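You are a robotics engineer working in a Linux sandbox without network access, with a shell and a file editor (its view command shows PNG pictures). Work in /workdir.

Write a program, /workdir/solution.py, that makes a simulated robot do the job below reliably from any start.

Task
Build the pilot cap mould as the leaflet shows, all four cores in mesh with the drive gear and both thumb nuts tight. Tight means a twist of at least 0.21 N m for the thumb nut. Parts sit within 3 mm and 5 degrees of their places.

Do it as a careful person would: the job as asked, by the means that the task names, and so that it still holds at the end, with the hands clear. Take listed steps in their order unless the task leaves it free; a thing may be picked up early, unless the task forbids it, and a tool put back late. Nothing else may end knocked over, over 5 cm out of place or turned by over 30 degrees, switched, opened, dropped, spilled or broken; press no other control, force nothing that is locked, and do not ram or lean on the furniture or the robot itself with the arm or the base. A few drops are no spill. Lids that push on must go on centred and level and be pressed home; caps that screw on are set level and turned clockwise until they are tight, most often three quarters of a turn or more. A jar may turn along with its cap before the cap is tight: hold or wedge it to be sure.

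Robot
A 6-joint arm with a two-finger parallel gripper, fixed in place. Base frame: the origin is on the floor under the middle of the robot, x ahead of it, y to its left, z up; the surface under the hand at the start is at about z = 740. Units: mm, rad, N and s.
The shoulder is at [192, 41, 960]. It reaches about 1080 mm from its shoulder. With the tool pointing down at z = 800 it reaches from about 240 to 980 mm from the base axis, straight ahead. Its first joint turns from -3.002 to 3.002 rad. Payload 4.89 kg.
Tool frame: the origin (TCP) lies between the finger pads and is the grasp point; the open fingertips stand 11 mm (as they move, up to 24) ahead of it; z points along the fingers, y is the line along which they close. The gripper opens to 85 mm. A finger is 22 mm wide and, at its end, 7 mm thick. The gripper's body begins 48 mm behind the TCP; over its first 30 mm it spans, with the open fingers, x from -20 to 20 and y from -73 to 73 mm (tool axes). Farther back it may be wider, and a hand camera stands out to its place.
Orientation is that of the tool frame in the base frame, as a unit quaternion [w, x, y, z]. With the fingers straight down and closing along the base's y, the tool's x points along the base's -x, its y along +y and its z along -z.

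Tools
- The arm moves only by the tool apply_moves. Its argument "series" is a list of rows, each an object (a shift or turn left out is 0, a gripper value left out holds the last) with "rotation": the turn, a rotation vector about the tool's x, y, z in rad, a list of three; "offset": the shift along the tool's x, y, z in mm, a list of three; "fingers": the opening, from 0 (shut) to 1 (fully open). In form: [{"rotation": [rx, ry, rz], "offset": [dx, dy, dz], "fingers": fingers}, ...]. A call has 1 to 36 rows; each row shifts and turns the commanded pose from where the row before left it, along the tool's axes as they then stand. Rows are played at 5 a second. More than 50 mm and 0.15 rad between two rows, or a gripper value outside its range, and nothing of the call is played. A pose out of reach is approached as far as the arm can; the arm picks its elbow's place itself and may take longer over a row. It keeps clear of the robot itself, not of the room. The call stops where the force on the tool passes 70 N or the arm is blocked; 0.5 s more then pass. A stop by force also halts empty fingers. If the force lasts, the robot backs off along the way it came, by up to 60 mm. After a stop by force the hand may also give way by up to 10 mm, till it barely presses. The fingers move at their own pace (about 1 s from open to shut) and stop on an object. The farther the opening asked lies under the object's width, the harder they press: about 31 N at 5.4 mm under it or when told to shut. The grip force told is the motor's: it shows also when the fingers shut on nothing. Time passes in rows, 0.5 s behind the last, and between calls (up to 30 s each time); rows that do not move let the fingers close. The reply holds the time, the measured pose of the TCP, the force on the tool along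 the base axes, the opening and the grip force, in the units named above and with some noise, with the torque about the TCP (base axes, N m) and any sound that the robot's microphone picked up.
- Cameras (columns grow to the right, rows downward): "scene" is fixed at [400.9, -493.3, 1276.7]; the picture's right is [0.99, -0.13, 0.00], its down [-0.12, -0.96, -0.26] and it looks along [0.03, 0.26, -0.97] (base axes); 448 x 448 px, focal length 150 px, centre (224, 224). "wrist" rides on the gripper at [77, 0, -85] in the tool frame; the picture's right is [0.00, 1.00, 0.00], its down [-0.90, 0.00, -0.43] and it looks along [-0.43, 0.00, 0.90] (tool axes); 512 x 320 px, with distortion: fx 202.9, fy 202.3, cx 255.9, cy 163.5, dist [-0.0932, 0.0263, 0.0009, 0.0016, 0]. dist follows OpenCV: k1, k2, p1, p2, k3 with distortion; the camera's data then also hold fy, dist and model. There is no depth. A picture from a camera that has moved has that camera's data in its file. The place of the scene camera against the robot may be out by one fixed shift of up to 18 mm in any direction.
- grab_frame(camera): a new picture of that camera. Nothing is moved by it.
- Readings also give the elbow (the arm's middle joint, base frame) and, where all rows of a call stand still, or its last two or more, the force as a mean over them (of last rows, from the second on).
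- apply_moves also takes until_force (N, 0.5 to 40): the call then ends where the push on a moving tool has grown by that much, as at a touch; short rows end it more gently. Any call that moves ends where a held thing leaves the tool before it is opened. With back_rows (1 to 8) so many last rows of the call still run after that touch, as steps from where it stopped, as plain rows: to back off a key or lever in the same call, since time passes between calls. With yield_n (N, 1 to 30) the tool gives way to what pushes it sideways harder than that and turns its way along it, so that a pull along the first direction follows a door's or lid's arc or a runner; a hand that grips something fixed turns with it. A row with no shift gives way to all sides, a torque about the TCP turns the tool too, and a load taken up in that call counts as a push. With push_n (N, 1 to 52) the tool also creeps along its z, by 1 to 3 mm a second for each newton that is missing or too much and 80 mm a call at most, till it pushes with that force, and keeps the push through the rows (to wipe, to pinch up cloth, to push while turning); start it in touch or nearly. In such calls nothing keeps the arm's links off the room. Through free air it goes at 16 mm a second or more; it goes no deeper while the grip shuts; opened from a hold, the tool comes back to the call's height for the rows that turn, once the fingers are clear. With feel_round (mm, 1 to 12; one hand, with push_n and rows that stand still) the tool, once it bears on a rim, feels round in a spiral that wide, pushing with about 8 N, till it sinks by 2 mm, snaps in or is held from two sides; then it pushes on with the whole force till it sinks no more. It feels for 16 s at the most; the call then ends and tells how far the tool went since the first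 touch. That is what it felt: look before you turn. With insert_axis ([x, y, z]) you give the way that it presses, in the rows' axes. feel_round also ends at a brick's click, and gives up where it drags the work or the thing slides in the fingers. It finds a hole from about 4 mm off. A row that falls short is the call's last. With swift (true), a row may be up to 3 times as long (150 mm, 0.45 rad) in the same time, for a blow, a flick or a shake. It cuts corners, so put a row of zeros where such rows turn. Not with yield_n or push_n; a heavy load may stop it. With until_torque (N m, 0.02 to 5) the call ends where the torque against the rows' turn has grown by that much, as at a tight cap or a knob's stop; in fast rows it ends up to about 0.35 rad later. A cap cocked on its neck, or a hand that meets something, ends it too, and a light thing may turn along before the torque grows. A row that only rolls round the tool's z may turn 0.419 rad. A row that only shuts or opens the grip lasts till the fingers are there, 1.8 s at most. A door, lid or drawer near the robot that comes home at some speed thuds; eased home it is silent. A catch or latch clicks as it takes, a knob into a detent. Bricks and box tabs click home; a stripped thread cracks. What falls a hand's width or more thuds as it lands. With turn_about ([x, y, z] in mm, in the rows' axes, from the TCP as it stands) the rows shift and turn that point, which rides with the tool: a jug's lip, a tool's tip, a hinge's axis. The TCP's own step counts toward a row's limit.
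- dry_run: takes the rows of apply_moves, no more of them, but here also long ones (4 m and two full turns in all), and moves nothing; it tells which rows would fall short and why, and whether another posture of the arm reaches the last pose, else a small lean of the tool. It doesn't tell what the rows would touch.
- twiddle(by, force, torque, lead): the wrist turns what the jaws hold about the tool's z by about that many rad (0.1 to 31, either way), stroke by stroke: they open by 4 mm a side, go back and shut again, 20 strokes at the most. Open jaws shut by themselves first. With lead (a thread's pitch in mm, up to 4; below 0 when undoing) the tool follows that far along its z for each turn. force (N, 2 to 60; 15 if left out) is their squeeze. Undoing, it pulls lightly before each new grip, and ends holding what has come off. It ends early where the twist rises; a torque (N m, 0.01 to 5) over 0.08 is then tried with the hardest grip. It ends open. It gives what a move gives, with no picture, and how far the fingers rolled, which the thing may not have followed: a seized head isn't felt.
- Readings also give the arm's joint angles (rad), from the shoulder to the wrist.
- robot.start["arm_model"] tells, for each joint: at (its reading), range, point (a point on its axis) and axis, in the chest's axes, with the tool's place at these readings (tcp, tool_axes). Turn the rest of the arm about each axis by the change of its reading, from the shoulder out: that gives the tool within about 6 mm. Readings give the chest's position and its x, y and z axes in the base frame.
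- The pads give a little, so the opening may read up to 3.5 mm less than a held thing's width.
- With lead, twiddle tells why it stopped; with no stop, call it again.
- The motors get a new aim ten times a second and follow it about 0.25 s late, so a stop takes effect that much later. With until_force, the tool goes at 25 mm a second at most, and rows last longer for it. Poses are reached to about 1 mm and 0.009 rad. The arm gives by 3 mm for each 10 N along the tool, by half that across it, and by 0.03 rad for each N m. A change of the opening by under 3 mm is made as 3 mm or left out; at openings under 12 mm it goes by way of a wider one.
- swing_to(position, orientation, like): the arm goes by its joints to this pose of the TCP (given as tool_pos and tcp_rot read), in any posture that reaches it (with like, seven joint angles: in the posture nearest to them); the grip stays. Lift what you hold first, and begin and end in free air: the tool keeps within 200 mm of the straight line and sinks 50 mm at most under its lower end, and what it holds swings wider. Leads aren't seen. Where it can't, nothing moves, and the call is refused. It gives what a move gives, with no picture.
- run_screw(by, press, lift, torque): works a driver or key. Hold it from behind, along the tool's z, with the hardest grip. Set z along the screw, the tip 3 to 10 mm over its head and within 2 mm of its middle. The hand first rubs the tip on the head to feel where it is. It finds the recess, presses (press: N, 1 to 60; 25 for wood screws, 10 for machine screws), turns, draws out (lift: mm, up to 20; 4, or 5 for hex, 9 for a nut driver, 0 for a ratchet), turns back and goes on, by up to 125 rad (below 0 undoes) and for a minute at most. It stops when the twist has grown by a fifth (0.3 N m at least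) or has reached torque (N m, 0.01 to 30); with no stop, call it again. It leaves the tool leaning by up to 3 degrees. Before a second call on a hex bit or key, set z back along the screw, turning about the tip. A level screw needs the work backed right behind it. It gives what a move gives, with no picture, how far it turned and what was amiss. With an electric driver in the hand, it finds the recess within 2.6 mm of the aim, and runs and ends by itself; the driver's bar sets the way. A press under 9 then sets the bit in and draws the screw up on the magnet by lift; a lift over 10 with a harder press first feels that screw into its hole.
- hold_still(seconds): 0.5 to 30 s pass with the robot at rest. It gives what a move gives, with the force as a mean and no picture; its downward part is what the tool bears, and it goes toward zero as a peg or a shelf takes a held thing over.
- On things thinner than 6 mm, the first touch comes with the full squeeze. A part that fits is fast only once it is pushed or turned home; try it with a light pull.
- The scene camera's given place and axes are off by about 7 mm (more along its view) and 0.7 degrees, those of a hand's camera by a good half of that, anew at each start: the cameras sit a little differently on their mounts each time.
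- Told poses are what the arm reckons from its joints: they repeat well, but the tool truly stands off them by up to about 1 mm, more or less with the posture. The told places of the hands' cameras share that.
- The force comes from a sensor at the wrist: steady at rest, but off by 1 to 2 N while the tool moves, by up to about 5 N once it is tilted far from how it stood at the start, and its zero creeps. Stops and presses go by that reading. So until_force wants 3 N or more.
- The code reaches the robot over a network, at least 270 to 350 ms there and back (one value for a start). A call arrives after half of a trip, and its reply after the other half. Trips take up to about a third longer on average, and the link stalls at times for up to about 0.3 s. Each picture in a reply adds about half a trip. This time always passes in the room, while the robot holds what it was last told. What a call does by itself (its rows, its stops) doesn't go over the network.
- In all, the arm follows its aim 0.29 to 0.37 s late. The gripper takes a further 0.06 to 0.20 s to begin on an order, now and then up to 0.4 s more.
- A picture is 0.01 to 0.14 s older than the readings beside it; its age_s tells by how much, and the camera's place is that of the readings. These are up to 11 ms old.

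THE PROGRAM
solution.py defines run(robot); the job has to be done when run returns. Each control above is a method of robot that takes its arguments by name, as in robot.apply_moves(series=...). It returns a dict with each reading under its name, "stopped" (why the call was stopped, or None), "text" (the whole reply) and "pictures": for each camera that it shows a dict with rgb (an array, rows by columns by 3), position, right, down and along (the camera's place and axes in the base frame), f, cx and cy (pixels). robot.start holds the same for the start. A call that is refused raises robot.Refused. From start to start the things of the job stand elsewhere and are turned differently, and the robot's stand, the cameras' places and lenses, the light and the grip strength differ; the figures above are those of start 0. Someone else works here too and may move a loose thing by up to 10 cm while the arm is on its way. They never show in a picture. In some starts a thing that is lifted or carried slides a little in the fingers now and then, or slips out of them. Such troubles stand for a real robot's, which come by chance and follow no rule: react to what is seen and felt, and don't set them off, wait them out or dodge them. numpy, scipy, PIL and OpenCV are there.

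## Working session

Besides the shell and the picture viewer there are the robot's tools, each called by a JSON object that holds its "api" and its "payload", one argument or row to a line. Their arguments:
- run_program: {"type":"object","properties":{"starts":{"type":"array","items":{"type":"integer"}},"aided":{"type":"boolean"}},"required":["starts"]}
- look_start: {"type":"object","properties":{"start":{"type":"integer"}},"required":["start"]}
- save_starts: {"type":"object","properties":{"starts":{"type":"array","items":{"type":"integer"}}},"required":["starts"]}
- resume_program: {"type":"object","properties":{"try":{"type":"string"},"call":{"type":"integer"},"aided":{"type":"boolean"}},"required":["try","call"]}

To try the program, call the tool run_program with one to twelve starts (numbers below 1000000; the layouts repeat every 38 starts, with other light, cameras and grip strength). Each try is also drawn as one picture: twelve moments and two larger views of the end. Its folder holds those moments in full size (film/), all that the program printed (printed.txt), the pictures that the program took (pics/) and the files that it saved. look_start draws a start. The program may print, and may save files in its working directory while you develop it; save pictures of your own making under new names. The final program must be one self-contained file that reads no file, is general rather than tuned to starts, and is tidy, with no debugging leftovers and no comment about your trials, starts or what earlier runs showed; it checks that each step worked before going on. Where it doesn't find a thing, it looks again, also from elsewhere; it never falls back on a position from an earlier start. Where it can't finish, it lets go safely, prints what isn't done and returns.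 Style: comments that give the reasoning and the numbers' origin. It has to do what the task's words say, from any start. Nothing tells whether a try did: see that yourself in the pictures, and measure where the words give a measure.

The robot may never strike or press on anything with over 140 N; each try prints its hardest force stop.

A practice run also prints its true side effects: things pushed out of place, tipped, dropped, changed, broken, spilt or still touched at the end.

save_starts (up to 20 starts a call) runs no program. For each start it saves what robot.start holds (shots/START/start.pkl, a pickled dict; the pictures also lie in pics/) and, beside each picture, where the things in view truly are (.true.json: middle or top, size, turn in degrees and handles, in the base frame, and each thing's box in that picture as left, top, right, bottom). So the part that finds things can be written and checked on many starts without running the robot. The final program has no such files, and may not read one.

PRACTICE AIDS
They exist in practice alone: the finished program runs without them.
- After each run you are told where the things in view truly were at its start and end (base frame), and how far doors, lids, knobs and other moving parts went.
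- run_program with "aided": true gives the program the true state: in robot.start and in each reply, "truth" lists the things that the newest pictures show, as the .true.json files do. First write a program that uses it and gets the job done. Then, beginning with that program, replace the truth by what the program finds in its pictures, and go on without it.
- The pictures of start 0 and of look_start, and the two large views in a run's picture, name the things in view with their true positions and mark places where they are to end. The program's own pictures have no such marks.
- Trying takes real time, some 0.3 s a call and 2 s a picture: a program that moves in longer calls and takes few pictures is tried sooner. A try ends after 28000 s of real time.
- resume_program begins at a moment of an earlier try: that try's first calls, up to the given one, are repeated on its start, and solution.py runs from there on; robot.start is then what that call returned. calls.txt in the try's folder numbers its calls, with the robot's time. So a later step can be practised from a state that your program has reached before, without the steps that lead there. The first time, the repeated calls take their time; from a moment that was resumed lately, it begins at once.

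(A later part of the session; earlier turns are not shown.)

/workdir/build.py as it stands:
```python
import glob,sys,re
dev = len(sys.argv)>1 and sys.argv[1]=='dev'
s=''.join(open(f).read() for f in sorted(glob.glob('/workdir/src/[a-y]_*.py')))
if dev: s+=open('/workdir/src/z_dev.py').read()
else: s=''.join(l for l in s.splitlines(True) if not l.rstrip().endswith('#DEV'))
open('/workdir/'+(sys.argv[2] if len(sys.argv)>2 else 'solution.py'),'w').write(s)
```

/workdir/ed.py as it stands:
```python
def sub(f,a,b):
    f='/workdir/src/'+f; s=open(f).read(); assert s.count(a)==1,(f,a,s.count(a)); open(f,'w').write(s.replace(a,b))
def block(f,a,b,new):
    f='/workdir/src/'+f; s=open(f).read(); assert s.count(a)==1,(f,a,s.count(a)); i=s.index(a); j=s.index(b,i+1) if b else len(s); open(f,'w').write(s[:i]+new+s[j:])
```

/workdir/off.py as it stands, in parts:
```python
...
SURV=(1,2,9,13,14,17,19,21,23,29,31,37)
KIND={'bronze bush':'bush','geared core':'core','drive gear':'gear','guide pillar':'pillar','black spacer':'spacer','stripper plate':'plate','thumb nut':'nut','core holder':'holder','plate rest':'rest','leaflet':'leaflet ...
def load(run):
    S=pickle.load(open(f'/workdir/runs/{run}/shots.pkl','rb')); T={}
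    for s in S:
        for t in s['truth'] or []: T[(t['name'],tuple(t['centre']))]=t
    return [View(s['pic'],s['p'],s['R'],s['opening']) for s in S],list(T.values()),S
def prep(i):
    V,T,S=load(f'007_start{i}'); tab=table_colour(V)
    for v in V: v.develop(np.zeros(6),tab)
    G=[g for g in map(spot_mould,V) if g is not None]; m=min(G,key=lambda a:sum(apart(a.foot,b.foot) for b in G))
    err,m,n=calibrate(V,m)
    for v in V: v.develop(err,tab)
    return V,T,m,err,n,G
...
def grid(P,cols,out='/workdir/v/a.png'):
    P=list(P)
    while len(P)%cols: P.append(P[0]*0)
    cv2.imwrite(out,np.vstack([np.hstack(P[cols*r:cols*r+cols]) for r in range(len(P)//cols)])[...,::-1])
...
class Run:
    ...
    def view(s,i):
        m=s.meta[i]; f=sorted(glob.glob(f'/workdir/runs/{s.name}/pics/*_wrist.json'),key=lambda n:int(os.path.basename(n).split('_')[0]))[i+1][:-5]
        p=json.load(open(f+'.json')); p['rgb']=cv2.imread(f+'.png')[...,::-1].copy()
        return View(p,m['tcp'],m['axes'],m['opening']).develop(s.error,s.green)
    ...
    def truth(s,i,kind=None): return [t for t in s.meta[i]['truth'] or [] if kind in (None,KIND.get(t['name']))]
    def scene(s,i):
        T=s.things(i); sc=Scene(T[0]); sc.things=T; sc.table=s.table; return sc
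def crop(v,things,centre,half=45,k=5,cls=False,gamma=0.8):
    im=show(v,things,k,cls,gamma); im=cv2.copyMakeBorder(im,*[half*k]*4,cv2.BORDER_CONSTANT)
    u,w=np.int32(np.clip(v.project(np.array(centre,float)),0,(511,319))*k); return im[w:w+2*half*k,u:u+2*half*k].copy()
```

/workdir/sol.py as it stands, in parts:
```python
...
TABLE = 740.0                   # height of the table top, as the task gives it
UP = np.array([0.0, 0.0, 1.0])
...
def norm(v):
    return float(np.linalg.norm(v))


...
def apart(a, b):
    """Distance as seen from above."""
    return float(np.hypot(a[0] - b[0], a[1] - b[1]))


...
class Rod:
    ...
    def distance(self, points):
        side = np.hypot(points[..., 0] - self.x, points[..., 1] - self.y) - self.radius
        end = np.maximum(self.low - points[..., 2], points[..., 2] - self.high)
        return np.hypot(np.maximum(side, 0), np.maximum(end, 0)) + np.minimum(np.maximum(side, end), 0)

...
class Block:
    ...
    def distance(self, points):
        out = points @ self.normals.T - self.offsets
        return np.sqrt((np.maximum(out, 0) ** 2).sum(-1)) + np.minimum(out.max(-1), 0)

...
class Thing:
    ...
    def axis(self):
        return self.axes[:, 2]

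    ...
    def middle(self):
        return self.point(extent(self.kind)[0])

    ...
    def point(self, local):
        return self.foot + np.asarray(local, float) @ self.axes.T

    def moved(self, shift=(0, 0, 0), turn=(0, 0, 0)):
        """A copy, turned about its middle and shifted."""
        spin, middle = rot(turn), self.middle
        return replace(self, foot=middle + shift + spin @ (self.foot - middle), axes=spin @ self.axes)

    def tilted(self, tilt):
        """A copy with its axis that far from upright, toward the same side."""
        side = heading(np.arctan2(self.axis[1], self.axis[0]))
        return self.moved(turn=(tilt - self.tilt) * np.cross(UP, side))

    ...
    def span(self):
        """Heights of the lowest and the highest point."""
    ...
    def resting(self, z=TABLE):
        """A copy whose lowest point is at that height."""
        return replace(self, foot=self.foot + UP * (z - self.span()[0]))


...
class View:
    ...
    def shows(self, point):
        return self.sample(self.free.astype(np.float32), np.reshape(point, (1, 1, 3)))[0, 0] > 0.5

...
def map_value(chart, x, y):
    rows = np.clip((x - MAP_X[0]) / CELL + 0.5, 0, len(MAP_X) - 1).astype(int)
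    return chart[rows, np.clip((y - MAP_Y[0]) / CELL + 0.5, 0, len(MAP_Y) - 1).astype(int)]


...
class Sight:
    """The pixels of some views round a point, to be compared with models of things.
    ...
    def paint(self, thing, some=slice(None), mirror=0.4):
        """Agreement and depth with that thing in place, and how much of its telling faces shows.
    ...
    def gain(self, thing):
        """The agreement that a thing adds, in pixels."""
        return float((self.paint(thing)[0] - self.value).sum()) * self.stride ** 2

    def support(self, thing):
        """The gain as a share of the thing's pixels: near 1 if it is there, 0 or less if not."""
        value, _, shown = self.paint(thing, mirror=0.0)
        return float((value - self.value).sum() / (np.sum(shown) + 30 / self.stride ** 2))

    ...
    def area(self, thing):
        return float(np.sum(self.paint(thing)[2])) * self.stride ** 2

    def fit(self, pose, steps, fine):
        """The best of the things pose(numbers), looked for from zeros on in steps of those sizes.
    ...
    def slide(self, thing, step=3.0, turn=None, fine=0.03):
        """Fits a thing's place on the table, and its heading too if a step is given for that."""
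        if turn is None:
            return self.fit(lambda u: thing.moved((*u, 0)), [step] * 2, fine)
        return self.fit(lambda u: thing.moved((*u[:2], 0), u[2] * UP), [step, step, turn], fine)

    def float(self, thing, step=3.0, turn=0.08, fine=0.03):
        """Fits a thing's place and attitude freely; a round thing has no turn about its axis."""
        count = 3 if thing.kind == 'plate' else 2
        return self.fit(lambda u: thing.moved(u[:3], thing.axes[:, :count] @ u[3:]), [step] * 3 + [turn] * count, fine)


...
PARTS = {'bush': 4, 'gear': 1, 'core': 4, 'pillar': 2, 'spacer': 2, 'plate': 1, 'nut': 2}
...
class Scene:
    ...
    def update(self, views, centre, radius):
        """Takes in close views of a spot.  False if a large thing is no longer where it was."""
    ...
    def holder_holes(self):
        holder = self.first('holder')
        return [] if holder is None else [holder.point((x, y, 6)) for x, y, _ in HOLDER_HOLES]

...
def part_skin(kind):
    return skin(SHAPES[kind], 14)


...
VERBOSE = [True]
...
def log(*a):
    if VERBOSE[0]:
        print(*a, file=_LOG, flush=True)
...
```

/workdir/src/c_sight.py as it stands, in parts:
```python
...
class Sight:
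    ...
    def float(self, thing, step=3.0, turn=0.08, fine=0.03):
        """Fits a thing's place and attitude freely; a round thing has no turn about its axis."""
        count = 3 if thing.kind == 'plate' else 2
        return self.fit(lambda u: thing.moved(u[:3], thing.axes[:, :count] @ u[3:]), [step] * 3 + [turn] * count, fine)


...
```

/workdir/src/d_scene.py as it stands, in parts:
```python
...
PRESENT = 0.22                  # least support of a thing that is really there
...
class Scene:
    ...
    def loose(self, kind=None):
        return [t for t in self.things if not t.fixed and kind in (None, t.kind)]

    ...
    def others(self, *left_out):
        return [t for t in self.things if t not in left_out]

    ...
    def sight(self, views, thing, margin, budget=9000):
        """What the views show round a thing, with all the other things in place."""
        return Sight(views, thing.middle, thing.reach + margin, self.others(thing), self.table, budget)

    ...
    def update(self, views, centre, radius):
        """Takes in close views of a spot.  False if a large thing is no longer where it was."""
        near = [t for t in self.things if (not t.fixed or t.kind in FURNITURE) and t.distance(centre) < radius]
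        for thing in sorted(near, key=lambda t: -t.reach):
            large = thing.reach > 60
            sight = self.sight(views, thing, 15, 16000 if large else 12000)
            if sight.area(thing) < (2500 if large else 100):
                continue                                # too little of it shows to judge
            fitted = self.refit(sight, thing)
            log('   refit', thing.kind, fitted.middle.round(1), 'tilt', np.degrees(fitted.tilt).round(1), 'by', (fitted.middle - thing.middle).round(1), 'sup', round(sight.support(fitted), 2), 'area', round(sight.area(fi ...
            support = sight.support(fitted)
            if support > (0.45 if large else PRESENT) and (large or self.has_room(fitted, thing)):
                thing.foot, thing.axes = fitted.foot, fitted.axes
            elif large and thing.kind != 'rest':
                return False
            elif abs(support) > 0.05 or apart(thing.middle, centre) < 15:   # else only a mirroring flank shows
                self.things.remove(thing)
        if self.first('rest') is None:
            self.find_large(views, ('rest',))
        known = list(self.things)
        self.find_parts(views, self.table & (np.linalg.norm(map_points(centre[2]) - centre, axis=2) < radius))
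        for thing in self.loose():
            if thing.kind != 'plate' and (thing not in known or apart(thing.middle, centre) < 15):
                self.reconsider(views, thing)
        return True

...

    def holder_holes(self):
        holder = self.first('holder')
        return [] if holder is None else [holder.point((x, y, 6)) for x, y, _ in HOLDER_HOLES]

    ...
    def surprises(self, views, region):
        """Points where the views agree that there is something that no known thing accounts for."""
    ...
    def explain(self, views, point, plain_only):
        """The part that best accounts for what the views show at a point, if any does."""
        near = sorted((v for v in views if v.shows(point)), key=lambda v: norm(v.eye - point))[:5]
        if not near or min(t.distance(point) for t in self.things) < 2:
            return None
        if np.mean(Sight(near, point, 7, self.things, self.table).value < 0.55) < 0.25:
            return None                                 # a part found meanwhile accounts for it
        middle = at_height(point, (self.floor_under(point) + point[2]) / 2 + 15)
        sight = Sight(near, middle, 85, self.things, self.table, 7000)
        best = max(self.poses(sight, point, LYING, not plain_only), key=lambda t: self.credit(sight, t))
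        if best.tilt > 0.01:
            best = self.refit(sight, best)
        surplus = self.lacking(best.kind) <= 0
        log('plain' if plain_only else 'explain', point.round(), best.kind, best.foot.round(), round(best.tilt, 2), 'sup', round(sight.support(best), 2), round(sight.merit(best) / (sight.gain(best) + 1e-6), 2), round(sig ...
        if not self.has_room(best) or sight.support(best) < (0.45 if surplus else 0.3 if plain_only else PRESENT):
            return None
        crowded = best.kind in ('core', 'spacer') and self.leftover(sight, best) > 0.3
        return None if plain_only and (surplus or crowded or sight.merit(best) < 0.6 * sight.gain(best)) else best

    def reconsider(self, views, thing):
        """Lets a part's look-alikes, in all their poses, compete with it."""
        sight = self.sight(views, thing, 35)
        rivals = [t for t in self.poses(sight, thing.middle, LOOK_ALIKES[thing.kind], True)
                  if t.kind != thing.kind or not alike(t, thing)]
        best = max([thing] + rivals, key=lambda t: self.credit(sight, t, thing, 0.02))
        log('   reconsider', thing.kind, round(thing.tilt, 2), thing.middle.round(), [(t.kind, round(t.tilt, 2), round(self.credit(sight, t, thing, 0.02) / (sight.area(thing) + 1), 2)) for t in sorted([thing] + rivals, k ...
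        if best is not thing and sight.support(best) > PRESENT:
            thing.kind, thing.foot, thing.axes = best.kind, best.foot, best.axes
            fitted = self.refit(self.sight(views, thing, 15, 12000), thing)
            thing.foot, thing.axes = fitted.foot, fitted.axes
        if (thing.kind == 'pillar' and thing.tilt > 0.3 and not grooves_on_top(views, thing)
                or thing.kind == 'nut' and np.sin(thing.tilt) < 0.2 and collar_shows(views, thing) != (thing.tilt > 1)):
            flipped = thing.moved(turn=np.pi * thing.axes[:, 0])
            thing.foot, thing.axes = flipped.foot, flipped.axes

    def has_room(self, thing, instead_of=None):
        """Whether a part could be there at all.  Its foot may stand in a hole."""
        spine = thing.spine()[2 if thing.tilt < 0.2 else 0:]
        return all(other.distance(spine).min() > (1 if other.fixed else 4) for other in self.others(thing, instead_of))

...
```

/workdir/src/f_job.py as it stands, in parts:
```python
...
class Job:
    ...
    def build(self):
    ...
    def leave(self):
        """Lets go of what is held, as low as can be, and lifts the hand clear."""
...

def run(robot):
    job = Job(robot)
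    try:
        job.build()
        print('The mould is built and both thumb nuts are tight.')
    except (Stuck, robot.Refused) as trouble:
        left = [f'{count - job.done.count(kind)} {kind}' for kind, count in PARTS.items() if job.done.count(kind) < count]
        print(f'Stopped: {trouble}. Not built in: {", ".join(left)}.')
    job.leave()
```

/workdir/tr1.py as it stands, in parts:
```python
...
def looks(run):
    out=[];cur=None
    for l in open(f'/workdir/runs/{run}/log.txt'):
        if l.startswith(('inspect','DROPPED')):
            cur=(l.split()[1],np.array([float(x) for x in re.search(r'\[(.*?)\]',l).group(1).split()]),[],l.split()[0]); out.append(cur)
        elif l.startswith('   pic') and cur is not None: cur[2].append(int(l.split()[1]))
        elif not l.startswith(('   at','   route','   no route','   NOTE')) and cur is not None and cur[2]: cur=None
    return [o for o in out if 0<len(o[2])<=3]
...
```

```bash
cd /workdir; cat t2.py; grep -n "^explain\|^plain" /tmp/a.txt | grep -n "64[0-9]\. *-6[78]\|65[0-9]\. *-6[78]" | head; grep -n "^explain\|^plain" /tmp/b.txt | grep "\(59\|60\|61\)[0-9]\. *-1[4-9][0-9]" | head -20; diff src_014/d_scene.py src/d_scene.py | head -5; diff src_014/c_sight.py src/c_sight.py
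```

```text
from off import *
import pickle,os
def cmp(sc,T):
    out=[];used=set()
    for t in T:
        k=KIND[t['name']]; c=np.array(t['centre']); L=[x for x in sc.things if x.kind==k and x not in used]
        b=min(L,key=lambda x:norm(x.middle-c)) if L else None
        if b is None or norm(b.middle-c)>30: out.append('MISS %s %s t%d'%(k,c.astype(int),t['tilt'])); continue
        used.add(b); e=b.middle-c
        if norm(e)>2.5 or abs(np.degrees(b.tilt)-t['tilt'])>3: out.append('off %s %s t%.0f/%d'%(k,np.round(e,1),np.degrees(b.tilt),t['tilt']))
    out+=['EXTRA %s %s t%.0f'%(x.kind,x.middle.round(),np.degrees(x.tilt)) for x in sc.things if x not in used and not x.fixed]
    return out
if __name__=='__main__':
  for i in map(int,sys.argv[1:]):
    V,T,m,err,n,G=prep(i); t=time.time(); sc=Scene(m); sc.outline(V); sc.find_parts(V,sc.table); print(i,round(time.time()-t,1),'s',cmp(sc,T),flush=True)
    pickle.dump(sc,open(f'/tmp/sc{i}.pkl','wb'))
    grid([show(V[j],sc.things,k=2) for j in (2,7,9,12,14,16)],2,f'/workdir/v/s{i}.png')
44:plain [ 603. -149.  846.] pillar [ 605. -152.  746.] 0.0 sup 0.21 0.78 979 0.82 
45:plain [ 609. -152.  820.] pillar [ 605. -152.  746.] 0.0 sup 0.19 0.79 1008 0.75 
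54:explain [ 603. -149.  846.] pillar [ 605. -152.  746.] 0.0 sup 0.21 0.78 979 0.82 
55:explain [ 609. -152.  820.] pillar [ 605. -152.  746.] 0.0 sup 0.19 0.79 1008 0.75 
183:plain [ 600. -191.  846.] pillar [ 599. -191.  746.] 0.0 sup 0.26 0.78 1055 2.21 
184:plain [ 603. -194.  820.] pillar [ 599. -191.  746.] 0.0 sup 0.26 0.78 1055 2.21 
199:explain [ 600. -191.  846.] pillar [ 599. -191.  746.] 0.0 sup 0.22 0.76 1051 0.57 
200:explain [ 603. -194.  820.] pillar [ 599. -191.  746.] 0.0 sup 0.22 0.76 1051 0.57 
7,8c7,8
< # and its top end, a bush on its flange and its foot, the gear on its teeth and its hub.
< LYING = {'bush': (1.37, np.pi), 'gear': (2.39, np.pi), 'core': (1.75,), 'pillar': (np.pi / 2,),
---
> # and its top end, a bush on its flange and its foot, the gear on its rim or on teeth and hub.
41c41
<     return np.dstack([green * lit, warm * lit, blue * lit, 1 - lit, light * lit]).astype(np.float32)
---
>     return np.dstack([green * lit, warm * lit, blue * lit, 1 - lit, light * lit]).astype(np.float16)
130c130
<         values = view.sample(image, points)
---
>         values = view.sample(np.float32(image), points)
158c158
<         self.agreement = AGREEMENT @ np.concatenate(classes).T
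---
>         self.agreement = AGREEMENT @ np.float32(np.concatenate(classes).T)
180,182c180,188
<         lying = float(ramp(thing.tilt, 0.15, 0.6))
<         chrome = value + mirror * (self.agreement[MATERIAL['chrome'], some] - value)
<         chrome += lying * (self.agreement[MATERIAL['steel'], some] - chrome)
---
>         lying = float(ramp(np.sin(thing.tilt), 0.15, 0.56))
>         looks = {}
>         for material in {solid.material for solid in SHAPES[thing.kind]}:
>             own = self.agreement[MATERIAL[material], some]
>             if material == 'chrome':
>                 own = value + mirror * (own - value)
>             if lying:
>                 own = own + lying * (self.agreement[MATERIAL[SIDEWAYS.get(material, material)], some] - own)
>             looks[material] = own, 0.15 + 0.85 * lying if material == 'chrome' else 1.0
186,187c192
<             own, weight = ((chrome, 0.15 + 0.85 * lying) if solid.material == 'chrome'
<                            else (self.agreement[MATERIAL[solid.material], some], 1.0))
---
>             own, weight = looks[solid.material]
204c209
<         value, _, shown = self.paint(thing)
---
>         value, _, shown = self.paint(thing, mirror=0.0)
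```

```bash
cd /workdir; cat > t10.py <<'E'
# support of an upright pillar in each hole of the holder, by what truly stands there
from off import *
import tr1
VERBOSE[0]=False
out={}
def sup(s,t):
    v,_,sh=s.paint(t,mirror=0.0); v4=s.paint(t)[0]
    return round(s.support(t),2), round(float((v4-s.value).sum()/(np.sum(sh)+30/s.stride**2)),2)
for i in SURV:
    V,T,m,err,n,G=prep(i); sc=pickle.load(open(f'/tmp/sc{i}.pkl','rb'))
    for h in sc.holder_holes():
        tr=[KIND[t['name']] for t in T if apart(t['centre'],h)<8 and KIND[t['name']] in('core','pillar')]
        if tr==['core']: continue
        p=h+100*UP; near=sorted((v for v in V if v.shows(p)),key=lambda v:norm(v.eye-p))[:5]
        s=Sight(near,h+60*UP,85,[t for t in sc.things if t.fixed or apart(t.middle,h)>8],sc.table,7000)
        t=s.slide(Thing('pillar',h),6,fine=0.1); out.setdefault(('far',str(tr)),[]).append(sup(s,t))
for run in sorted(glob.glob('runs/014_*')):
    R=Run(run[5:])
    for kind,p,pics,why in tr1.looks(run[5:]):
        if kind not in('core','pillar'): continue
        sc=R.scene(pics[0]); V=[R.view(i) for i in pics]
        for h in sc.holder_holes():
            if apart(h,p)>130: continue
            tr={KIND[t['name']] for i in pics for t in R.truth(i) if apart(t['centre'],h)<8 and KIND[t['name']] in('core','pillar')}
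            if 'core' in tr: continue
            t=Thing('pillar',h); s=Sight(V,t.middle,t.reach+15,[x for x in sc.things if x.fixed or apart(x.middle,h)>8],sc.table,12000)
            if s.area(t)<100: continue
            t=s.slide(t,3); out.setdefault(('near',str(tr)),[]).append(sup(s,t))
for k,v in out.items():
    v=np.array(v); print(k,len(v),'mirror0',np.percentile(v[:,0],[0,5,25,50,75,95,100]).round(2),'mirror.4',np.percentile(v[:,1],[0,5,25,50,75,95,100]).round(2))
E
time python3 t10.py
```

```text
Traceback (most recent call last):
  File "/workdir/t10.py", line 18, in <module>
    R=Run(run[5:])
  File "/workdir/off.py", line 44, in __init__
    s.name=name; d=pickle.load(open(f'/workdir/runs/{name}/meta.pkl','rb')); s.meta=d['meta']
                               ~~~~^^^^^^^^^^^^^^^^^^^^^^^^^^^^^^^^^^^^^^^
FileNotFoundError: [Errno 2] No such file or directory: '/workdir/runs/014_start23/meta.pkl'

real	0m20.710s
user	0m36.284s
sys	0m0.128s
```

```bash
cd /workdir; sed -i "s#for run in sorted(glob.glob('runs/014_\*')):#for run in sorted(os.path.dirname(f) for f in glob.glob('runs/014_*/meta.pkl')):#" t10.py; time python3 t10.py
```

```text
('far', '[]') 48 mirror0 [-0.71 -0.65 -0.58 -0.56 -0.48 -0.37 -0.25] mirror.4 [-0.69 -0.67 -0.57 -0.55 -0.45 -0.34 -0.22]
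('far', "['pillar']") 24 mirror0 [0.22 0.27 0.34 0.4  0.42 0.46 0.49] mirror.4 [0.37 0.4  0.46 0.54 0.6  0.64 0.67]
('near', "{'pillar'}") 49 mirror0 [0.2  0.34 0.41 0.49 0.57 0.63 0.67] mirror.4 [0.5  0.55 0.61 0.7  0.83 0.88 1.  ]
('near', 'set()') 73 mirror0 [-0.63 -0.59 -0.5  -0.42  0.    0.    0.  ] mirror.4 [-0.65 -0.6  -0.51 -0.41  0.    0.19  0.5 ]
real	0m24.080s
user	0m43.022s
sys	0m0.156s
```

```bash
cd /workdir; python3 - <<'E'
from ed import *
sub('d_scene.py','''    def holder_holes(self):''','''    def presence(self, sight, thing):
        """A thing's support.  A pillar in the holder shows little but its top, and is expected there."""
        stowed = thing.kind == 'pillar' and thing.tilt < 0.2 and any(apart(h, thing.foot) < 8 for h in self.holder_holes())
        return sight.support(thing) + 0.17 * stowed

    def holder_holes(self):''')
sub('d_scene.py','''            support = sight.support(fitted)
''','''            support = self.presence(sight, fitted)
''')
sub('d_scene.py',"if not self.has_room(best) or sight.support(best) < (0.45","if not self.has_room(best) or self.presence(sight, best) < (0.45")
sub('d_scene.py',"if best is not thing and sight.support(best) > PRESENT:","if best is not thing and self.presence(sight, best) > PRESENT:")
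E
cat ed.py; python3 - <<'E'
import os; os.chdir('/workdir')
from off import *
V,T,m,err,n,G=prep(17); sc=pickle.load(open('/tmp/sc17.pkl','rb')); c=np.array([648,-676,748.])
print(map_value(sc.table,c[:1],c[1:2]), [(t.kind,t.middle.round()) for t in sc.things if t.distance(c)<80])
W=[v for v in V if v.shows(c)]; print(len(W))
grid([crop(v,sc.things,c,45,3) for v in W]+[crop(v,sc.things,c,45,3,cls=True) for v in W],len(W))
print([p.round() for p in sc.surprises(V,sc.table)])
E
```

```text
def sub(f,a,b):
    f='/workdir/src/'+f; s=open(f).read(); assert s.count(a)==1,(f,a,s.count(a)); open(f,'w').write(s.replace(a,b))
def block(f,a,b,new):
    f='/workdir/src/'+f; s=open(f).read(); assert s.count(a)==1,(f,a,s.count(a)); i=s.index(a); j=s.index(b,i+1) if b else len(s); open(f,'w').write(s[:i]+new+s[j:])
[ True] [('plate', array([ 684., -645.,  777.])), ('rest', array([ 788., -655.,  749.]))]
7
[array([ 975., -113.,  846.]), array([ 987., -113.,  820.]), array([ 858., -719.,  752.]), array([ 777., -653.,  770.]), array([ 774., -719.,  752.]), array([ 819., -722.,  752.]), array([ 768., -605.,  752.]), array([ 861., -599.,  752.]), array([1116., -629.,  752.]), array([1002., -116.,  788.]), array([798., -35., 752.]), array([1098., -620.,  770.]), array([1077., -608.,  788.]), array([ 786., -131.,  752.]), array([ 780., -686.,  770.]), array([ 801., -614.,  752.]), array([792., -98., 752.]), array([1044., -590.,  820.]), array([ 768., -467.,  752.]), array([ 777., -359.,  752.]), array([1017., -572.,  846.]), array([ 747., -605.,  752.]), array([ 798., -638.,  752.]), array([ 798., -665.,  752.]), array([ 762., -707.,  770.]), array([ 480., -359.,  752.]), array([ 645., -692.,  752.]), array([ 849., -710.,  770.]), array([ 693., -605.,  770.]), array([ 735., -650.,  770.]),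 array([ 717., -587.,  752.]), array([ 651., -644.,  770.]), array([ 819., -149.,  752.]), array([ 462., -101.,  752.])]
```

View /workdir/v/a.png

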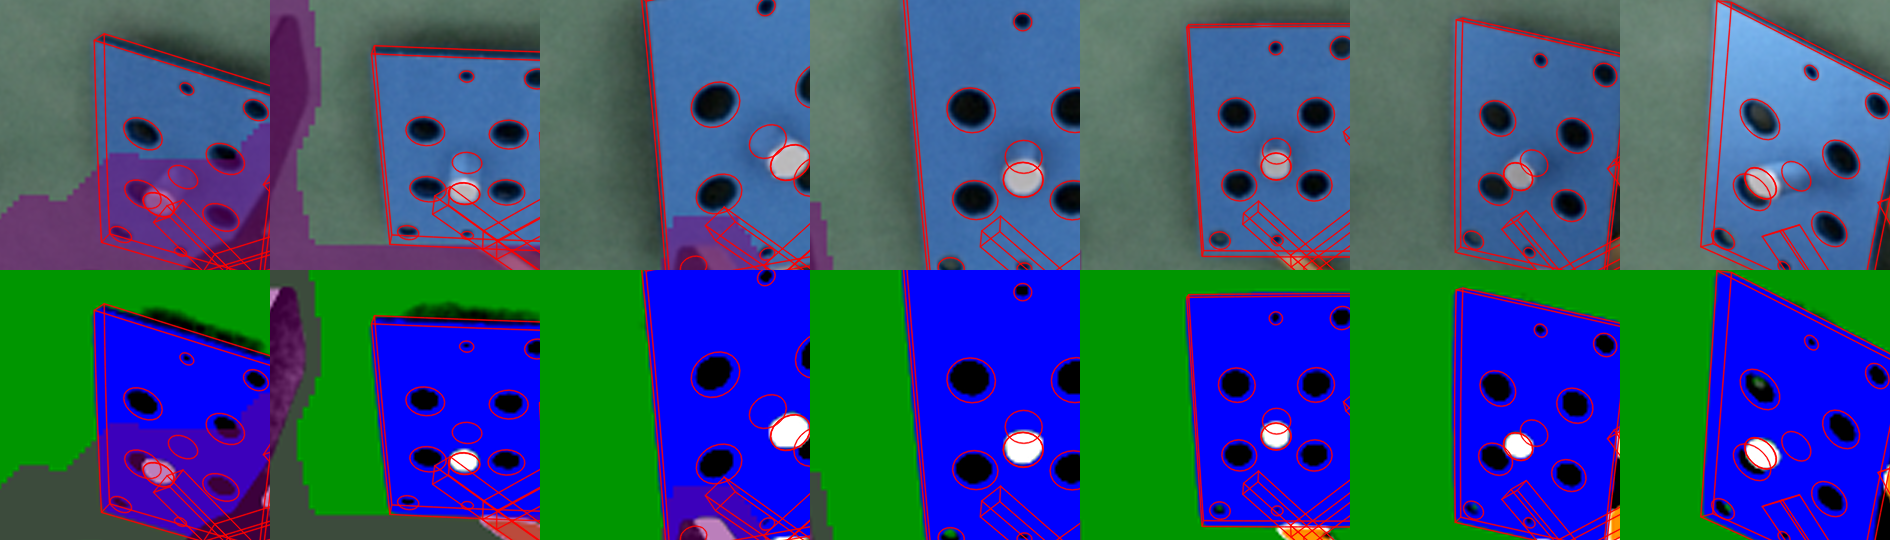

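```bash
cd /workdir; python3 - <<'E'
from off import *
R=Run('015_start15'); pics=[141,142,143]; c=np.array([587,-67,762.])
print([ (t['centre'],t['tilt'],t.get('turn')) for t in R.truth(143,'pillar')])
V=[R.view(i) for i in pics]; sc=R.scene(pics[0]); sc.things=[x for x in sc.things if x.fixed or norm(x.middle-c)>14]
print([(t.kind,t.middle.round()) for t in sc.things if t.distance(c)<80])
sc.update(V,c,130)
grid([crop(v,sc.things,c,70,4) for v in V]+[crop(v,sc.things,c,70,4,cls=True) for v in V],3)
E
```

```text
[([587.0, -67.0, 762.0], 108, None), ([663.0, -218.0, 798.0], 0, None)]
[('holder', array([691., -15., 754.]))]
   refit holder [688.9 -15.  754. ] tilt 0.0 by [-1.9 -0.5  0. ] sup 0.96 area 54820 
plain [606. -62. 770.] spacer [617. -60. 740.] 0.0 sup 0.02 -18.29 2393 0.84 surplus
plain [567. -74. 752.] spacer [617. -61. 740.] 0.0 sup 0.01 -20.24 2381 0.85 surplus
plain [615. -56. 788.] spacer [617. -60. 740.] 0.0 sup 0.02 -17.53 2393 0.84 surplus
plain [603. -65. 752.] spacer [616. -60. 740.] 0.0 sup 0.01 -20.02 2396 0.86 surplus
plain [582. -65. 820.] spacer [616. -60. 740.] 0.0 sup 0.1 -1.88 1652 0.82 surplus
   free pillar 65.3 [-4.5  0.2 13.6] 0.166 False
explain [606. -62. 770.] pillar [542. -81. 748.] 1.57 sup 0.46 0.76 4290 0.24 surplus
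   free pillar 65.5 [-5.8 -0.5 13.6] 0.164 False
explain [567. -74. 752.] pillar [543. -80. 748.] 1.57 sup 0.47 0.77 4212 0.23 surplus
   free pillar 114.0 [-4.4  0.  13.9] 0.169 False
explain [615. -56. 788.] pillar [637. -52. 748.] 1.57 sup 0.45 0.75 4302 0.24 surplus
   free pillar 114.2 [-6.  -0.3 13.9] 0.167 False
explain [603. -65. 752.] pillar [639. -52. 748.] 1.57 sup 0.47 0.77 4195 0.24 surplus
   free pillar 61.6 [-3.4 -0.4 10.9] 0.051 False
explain [582. -65. 820.] pillar [542. -80. 748.] 1.57 sup 0.65 0.9 3230 0.17 surplus
```

View /workdir/v/a.png

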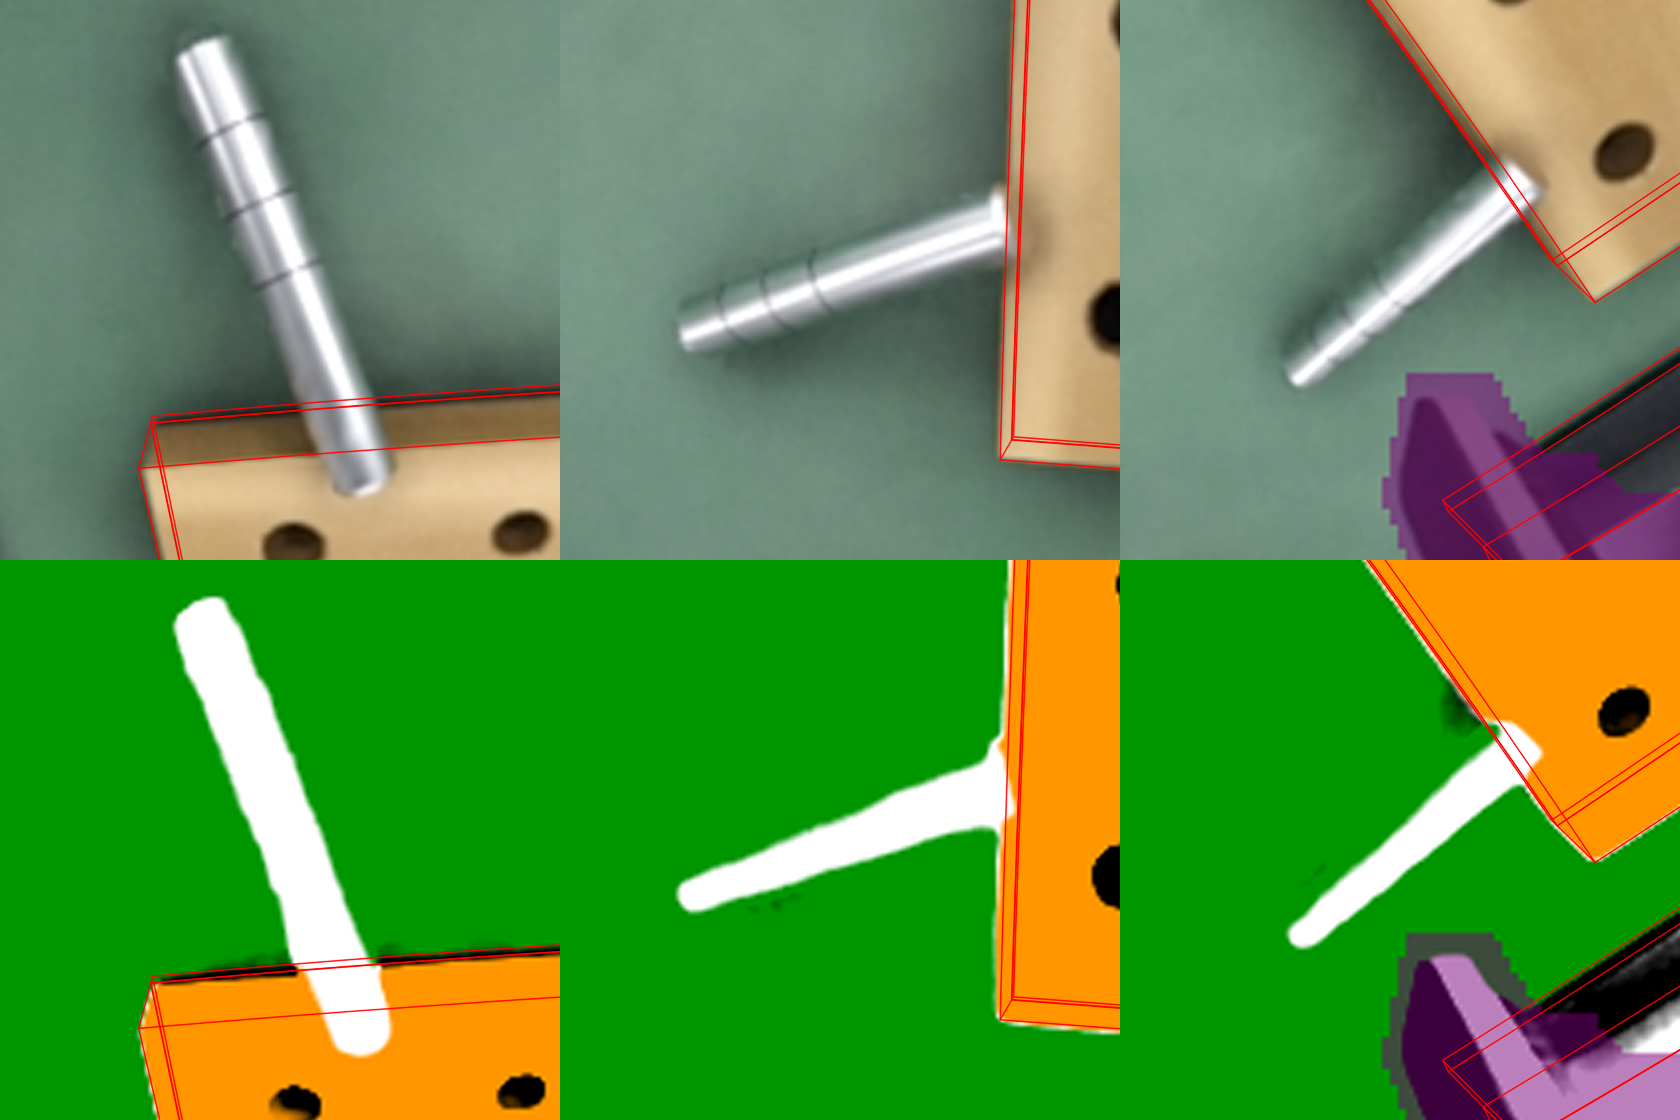

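```bash
cd /workdir; python3 - <<'E'
from ed import *
block('d_scene.py',"        propped = min(other.distance(free","    def on_mould",'''        propped = min(other.distance(free.point(part_skin(free.kind))).min() for other in self.others(thing)) < 10
        better = sight.gain(free) > sight.gain(plain) + 0.05 * sight.area(plain) or not self.has_room(plain, thing)
        log('   free', thing.kind, np.degrees(free.tilt).round(1), (free.middle - plain.middle).round(1), round((sight.gain(free) - sight.gain(plain)) / (sight.area(plain) + 1), 3), propped)  #DEV
        return free if differs and propped and better else plain

''')
E
python3 - <<'E'
from off import *
R=Run('015_start15'); pics=[141,142,143]; c=np.array([587,-67,762.])
V=[R.view(i) for i in pics]; sc=R.scene(pics[0]); sc.things=[x for x in sc.things if x.fixed or norm(x.middle-c)>14]
sc.update(V,c,130)
t=min(sc.loose('pillar'),key=lambda t:norm(t.middle-c)); print(t.middle,np.degrees(t.tilt), t.span())
s=sc.sight(V,t,15,12000)
for d in (102,105,108,111,114,117):
    x=s.fit(lambda u:t.tilted(np.radians(d)).moved(u),[2]*3,0.03); print(d,x.middle.round(1),round(s.gain(x)),round(s.area(x)),round(x.span()[0],1))
grid([crop(v,sc.things,c,70,4) for v in V],3)
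E
```

```text
   refit holder [688.9 -15.  754. ] tilt 0.0 by [-1.9 -0.5  0. ] sup 0.96 area 54820 
plain [606. -62. 770.] spacer [617. -60. 740.] 0.0 sup 0.02 -18.29 2393 0.84 surplus
plain [567. -74. 752.] spacer [617. -61. 740.] 0.0 sup 0.01 -20.24 2381 0.85 surplus
plain [615. -56. 788.] spacer [617. -60. 740.] 0.0 sup 0.02 -17.53 2393 0.84 surplus
plain [603. -65. 752.] spacer [616. -60. 740.] 0.0 sup 0.01 -20.02 2396 0.86 surplus
plain [582. -65. 820.] spacer [616. -60. 740.] 0.0 sup 0.1 -1.88 1652 0.82 surplus
   free pillar 65.3 [-4.5  0.2 13.6] 0.166 True
explain [606. -62. 770.] pillar [542. -81. 741.] 1.14 sup 0.53 0.84 5033 0.07 surplus
   reconsider pillar 1.14 [585. -67. 762.] [('pillar', 1.14, 0.36), ('pillar', 0.0, -0.08)] 
   grooves 0.02 0.5
[585.24285133 -66.69475814 761.6284292 ] 114.66020920871236 (np.float64(734.6076619167375), np.float64(789.7814778713536))
102 [586.1 -66.7 762.3] 2578 5240 744.7
105 [585.6 -66.7 762.7] 2659 5219 742.8
108 [585.4 -66.7 761.9] 2727 5132 739.8
111 [585.4 -66.7 761.7] 2774 5058 737.4
114 [584.8 -66.8 762.3] 2782 5002 735.8
117 [584.6 -66.8 762.5] 2760 4913 733.8
```

```bash
cd /workdir; python3 - <<'E'
from ed import *
block('c_sight.py','''        """Fits a thing's place and attitude freely''',"\n\n# -----",'''        """Fits a thing's place and attitude freely, but over the table; a round thing has no turn about its axis."""
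        count = 3 if thing.kind == 'plate' else 2

        def pose(u):
            moved = thing.moved(u[:3], thing.axes[:, :count] @ u[3:])
            return moved.resting(max(moved.span()[0], TABLE))

        return self.fit(pose, [step] * 3 + [turn] * count, fine)
''')
block('f_job.py',"def run(robot):",None,'''def run(robot):
    job = Job(robot)
    try:
        job.build()
        print('The mould is built and both thumb nuts are tight.')
    except (Stuck, robot.Refused) as trouble:
        left = [f'{count - job.done.count(kind)} {kind}' for kind, count in PARTS.items() if job.done.count(kind) < count]
        print(f'Stopped: {trouble}. Not built in: {", ".join(left)}.')
    finally:
        job.leave()
''')
E
python3 - <<'E'
from off import *
VERBOSE[0]=False
R=Run('015_start15'); pics=[141,142,143]; c=np.array([587,-67,762.])
V=[R.view(i) for i in pics]; sc=R.scene(pics[0]); sc.things=[x for x in sc.things if x.fixed or norm(x.middle-c)>14]
sc.update(V,c,130)
t=min(sc.loose('pillar'),key=lambda t:norm(t.middle-c)); print(t.middle,np.degrees(t.tilt), t.span())
E
(python3 tr2.py 015_start{4,5,6,7,8,10} > /tmp/a2.txt & python3 tr2.py 015_start{11,12,15,16,18,20} > /tmp/b2.txt; wait); cat /tmp/a2.txt /tmp/b2.txt
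```

```text
[586.81507942 -65.89432368 764.05777782] 109.25519988208065 (np.float64(741.0223066067668), np.float64(788.1155556353762))
start4 D 104 pillar [ 539. -135.  752.] 85 -> ('pillar', array([ 1.4, -0.4, -4. ]), 90) 
015_start4 7
015_start5 6
start6 D 123 pillar [728. -83. 765.] 112 -> ('pillar', array([ 0.9, -2.5,  2.2]), 113) [('bush', array([655.,  27., 754.]))]
015_start6 13
015_start7 9
015_start8 11
015_start10 9
start11 i 246 nut [ 615. -281.  823.] 180 -> None 
015_start11 15
015_start12 9
start15 D 124 pillar [587. -67. 762.] 108 -> None 
015_start15 6
015_start16 7
015_start18 2
015_start20 12
```

```bash
cd /workdir; python3 build.py dev; grep -n "_DEV = " solution.py; cp -r src src_016
```

```text
1882:_DEV = dict(drop=0.0, jam=False, count={})
```

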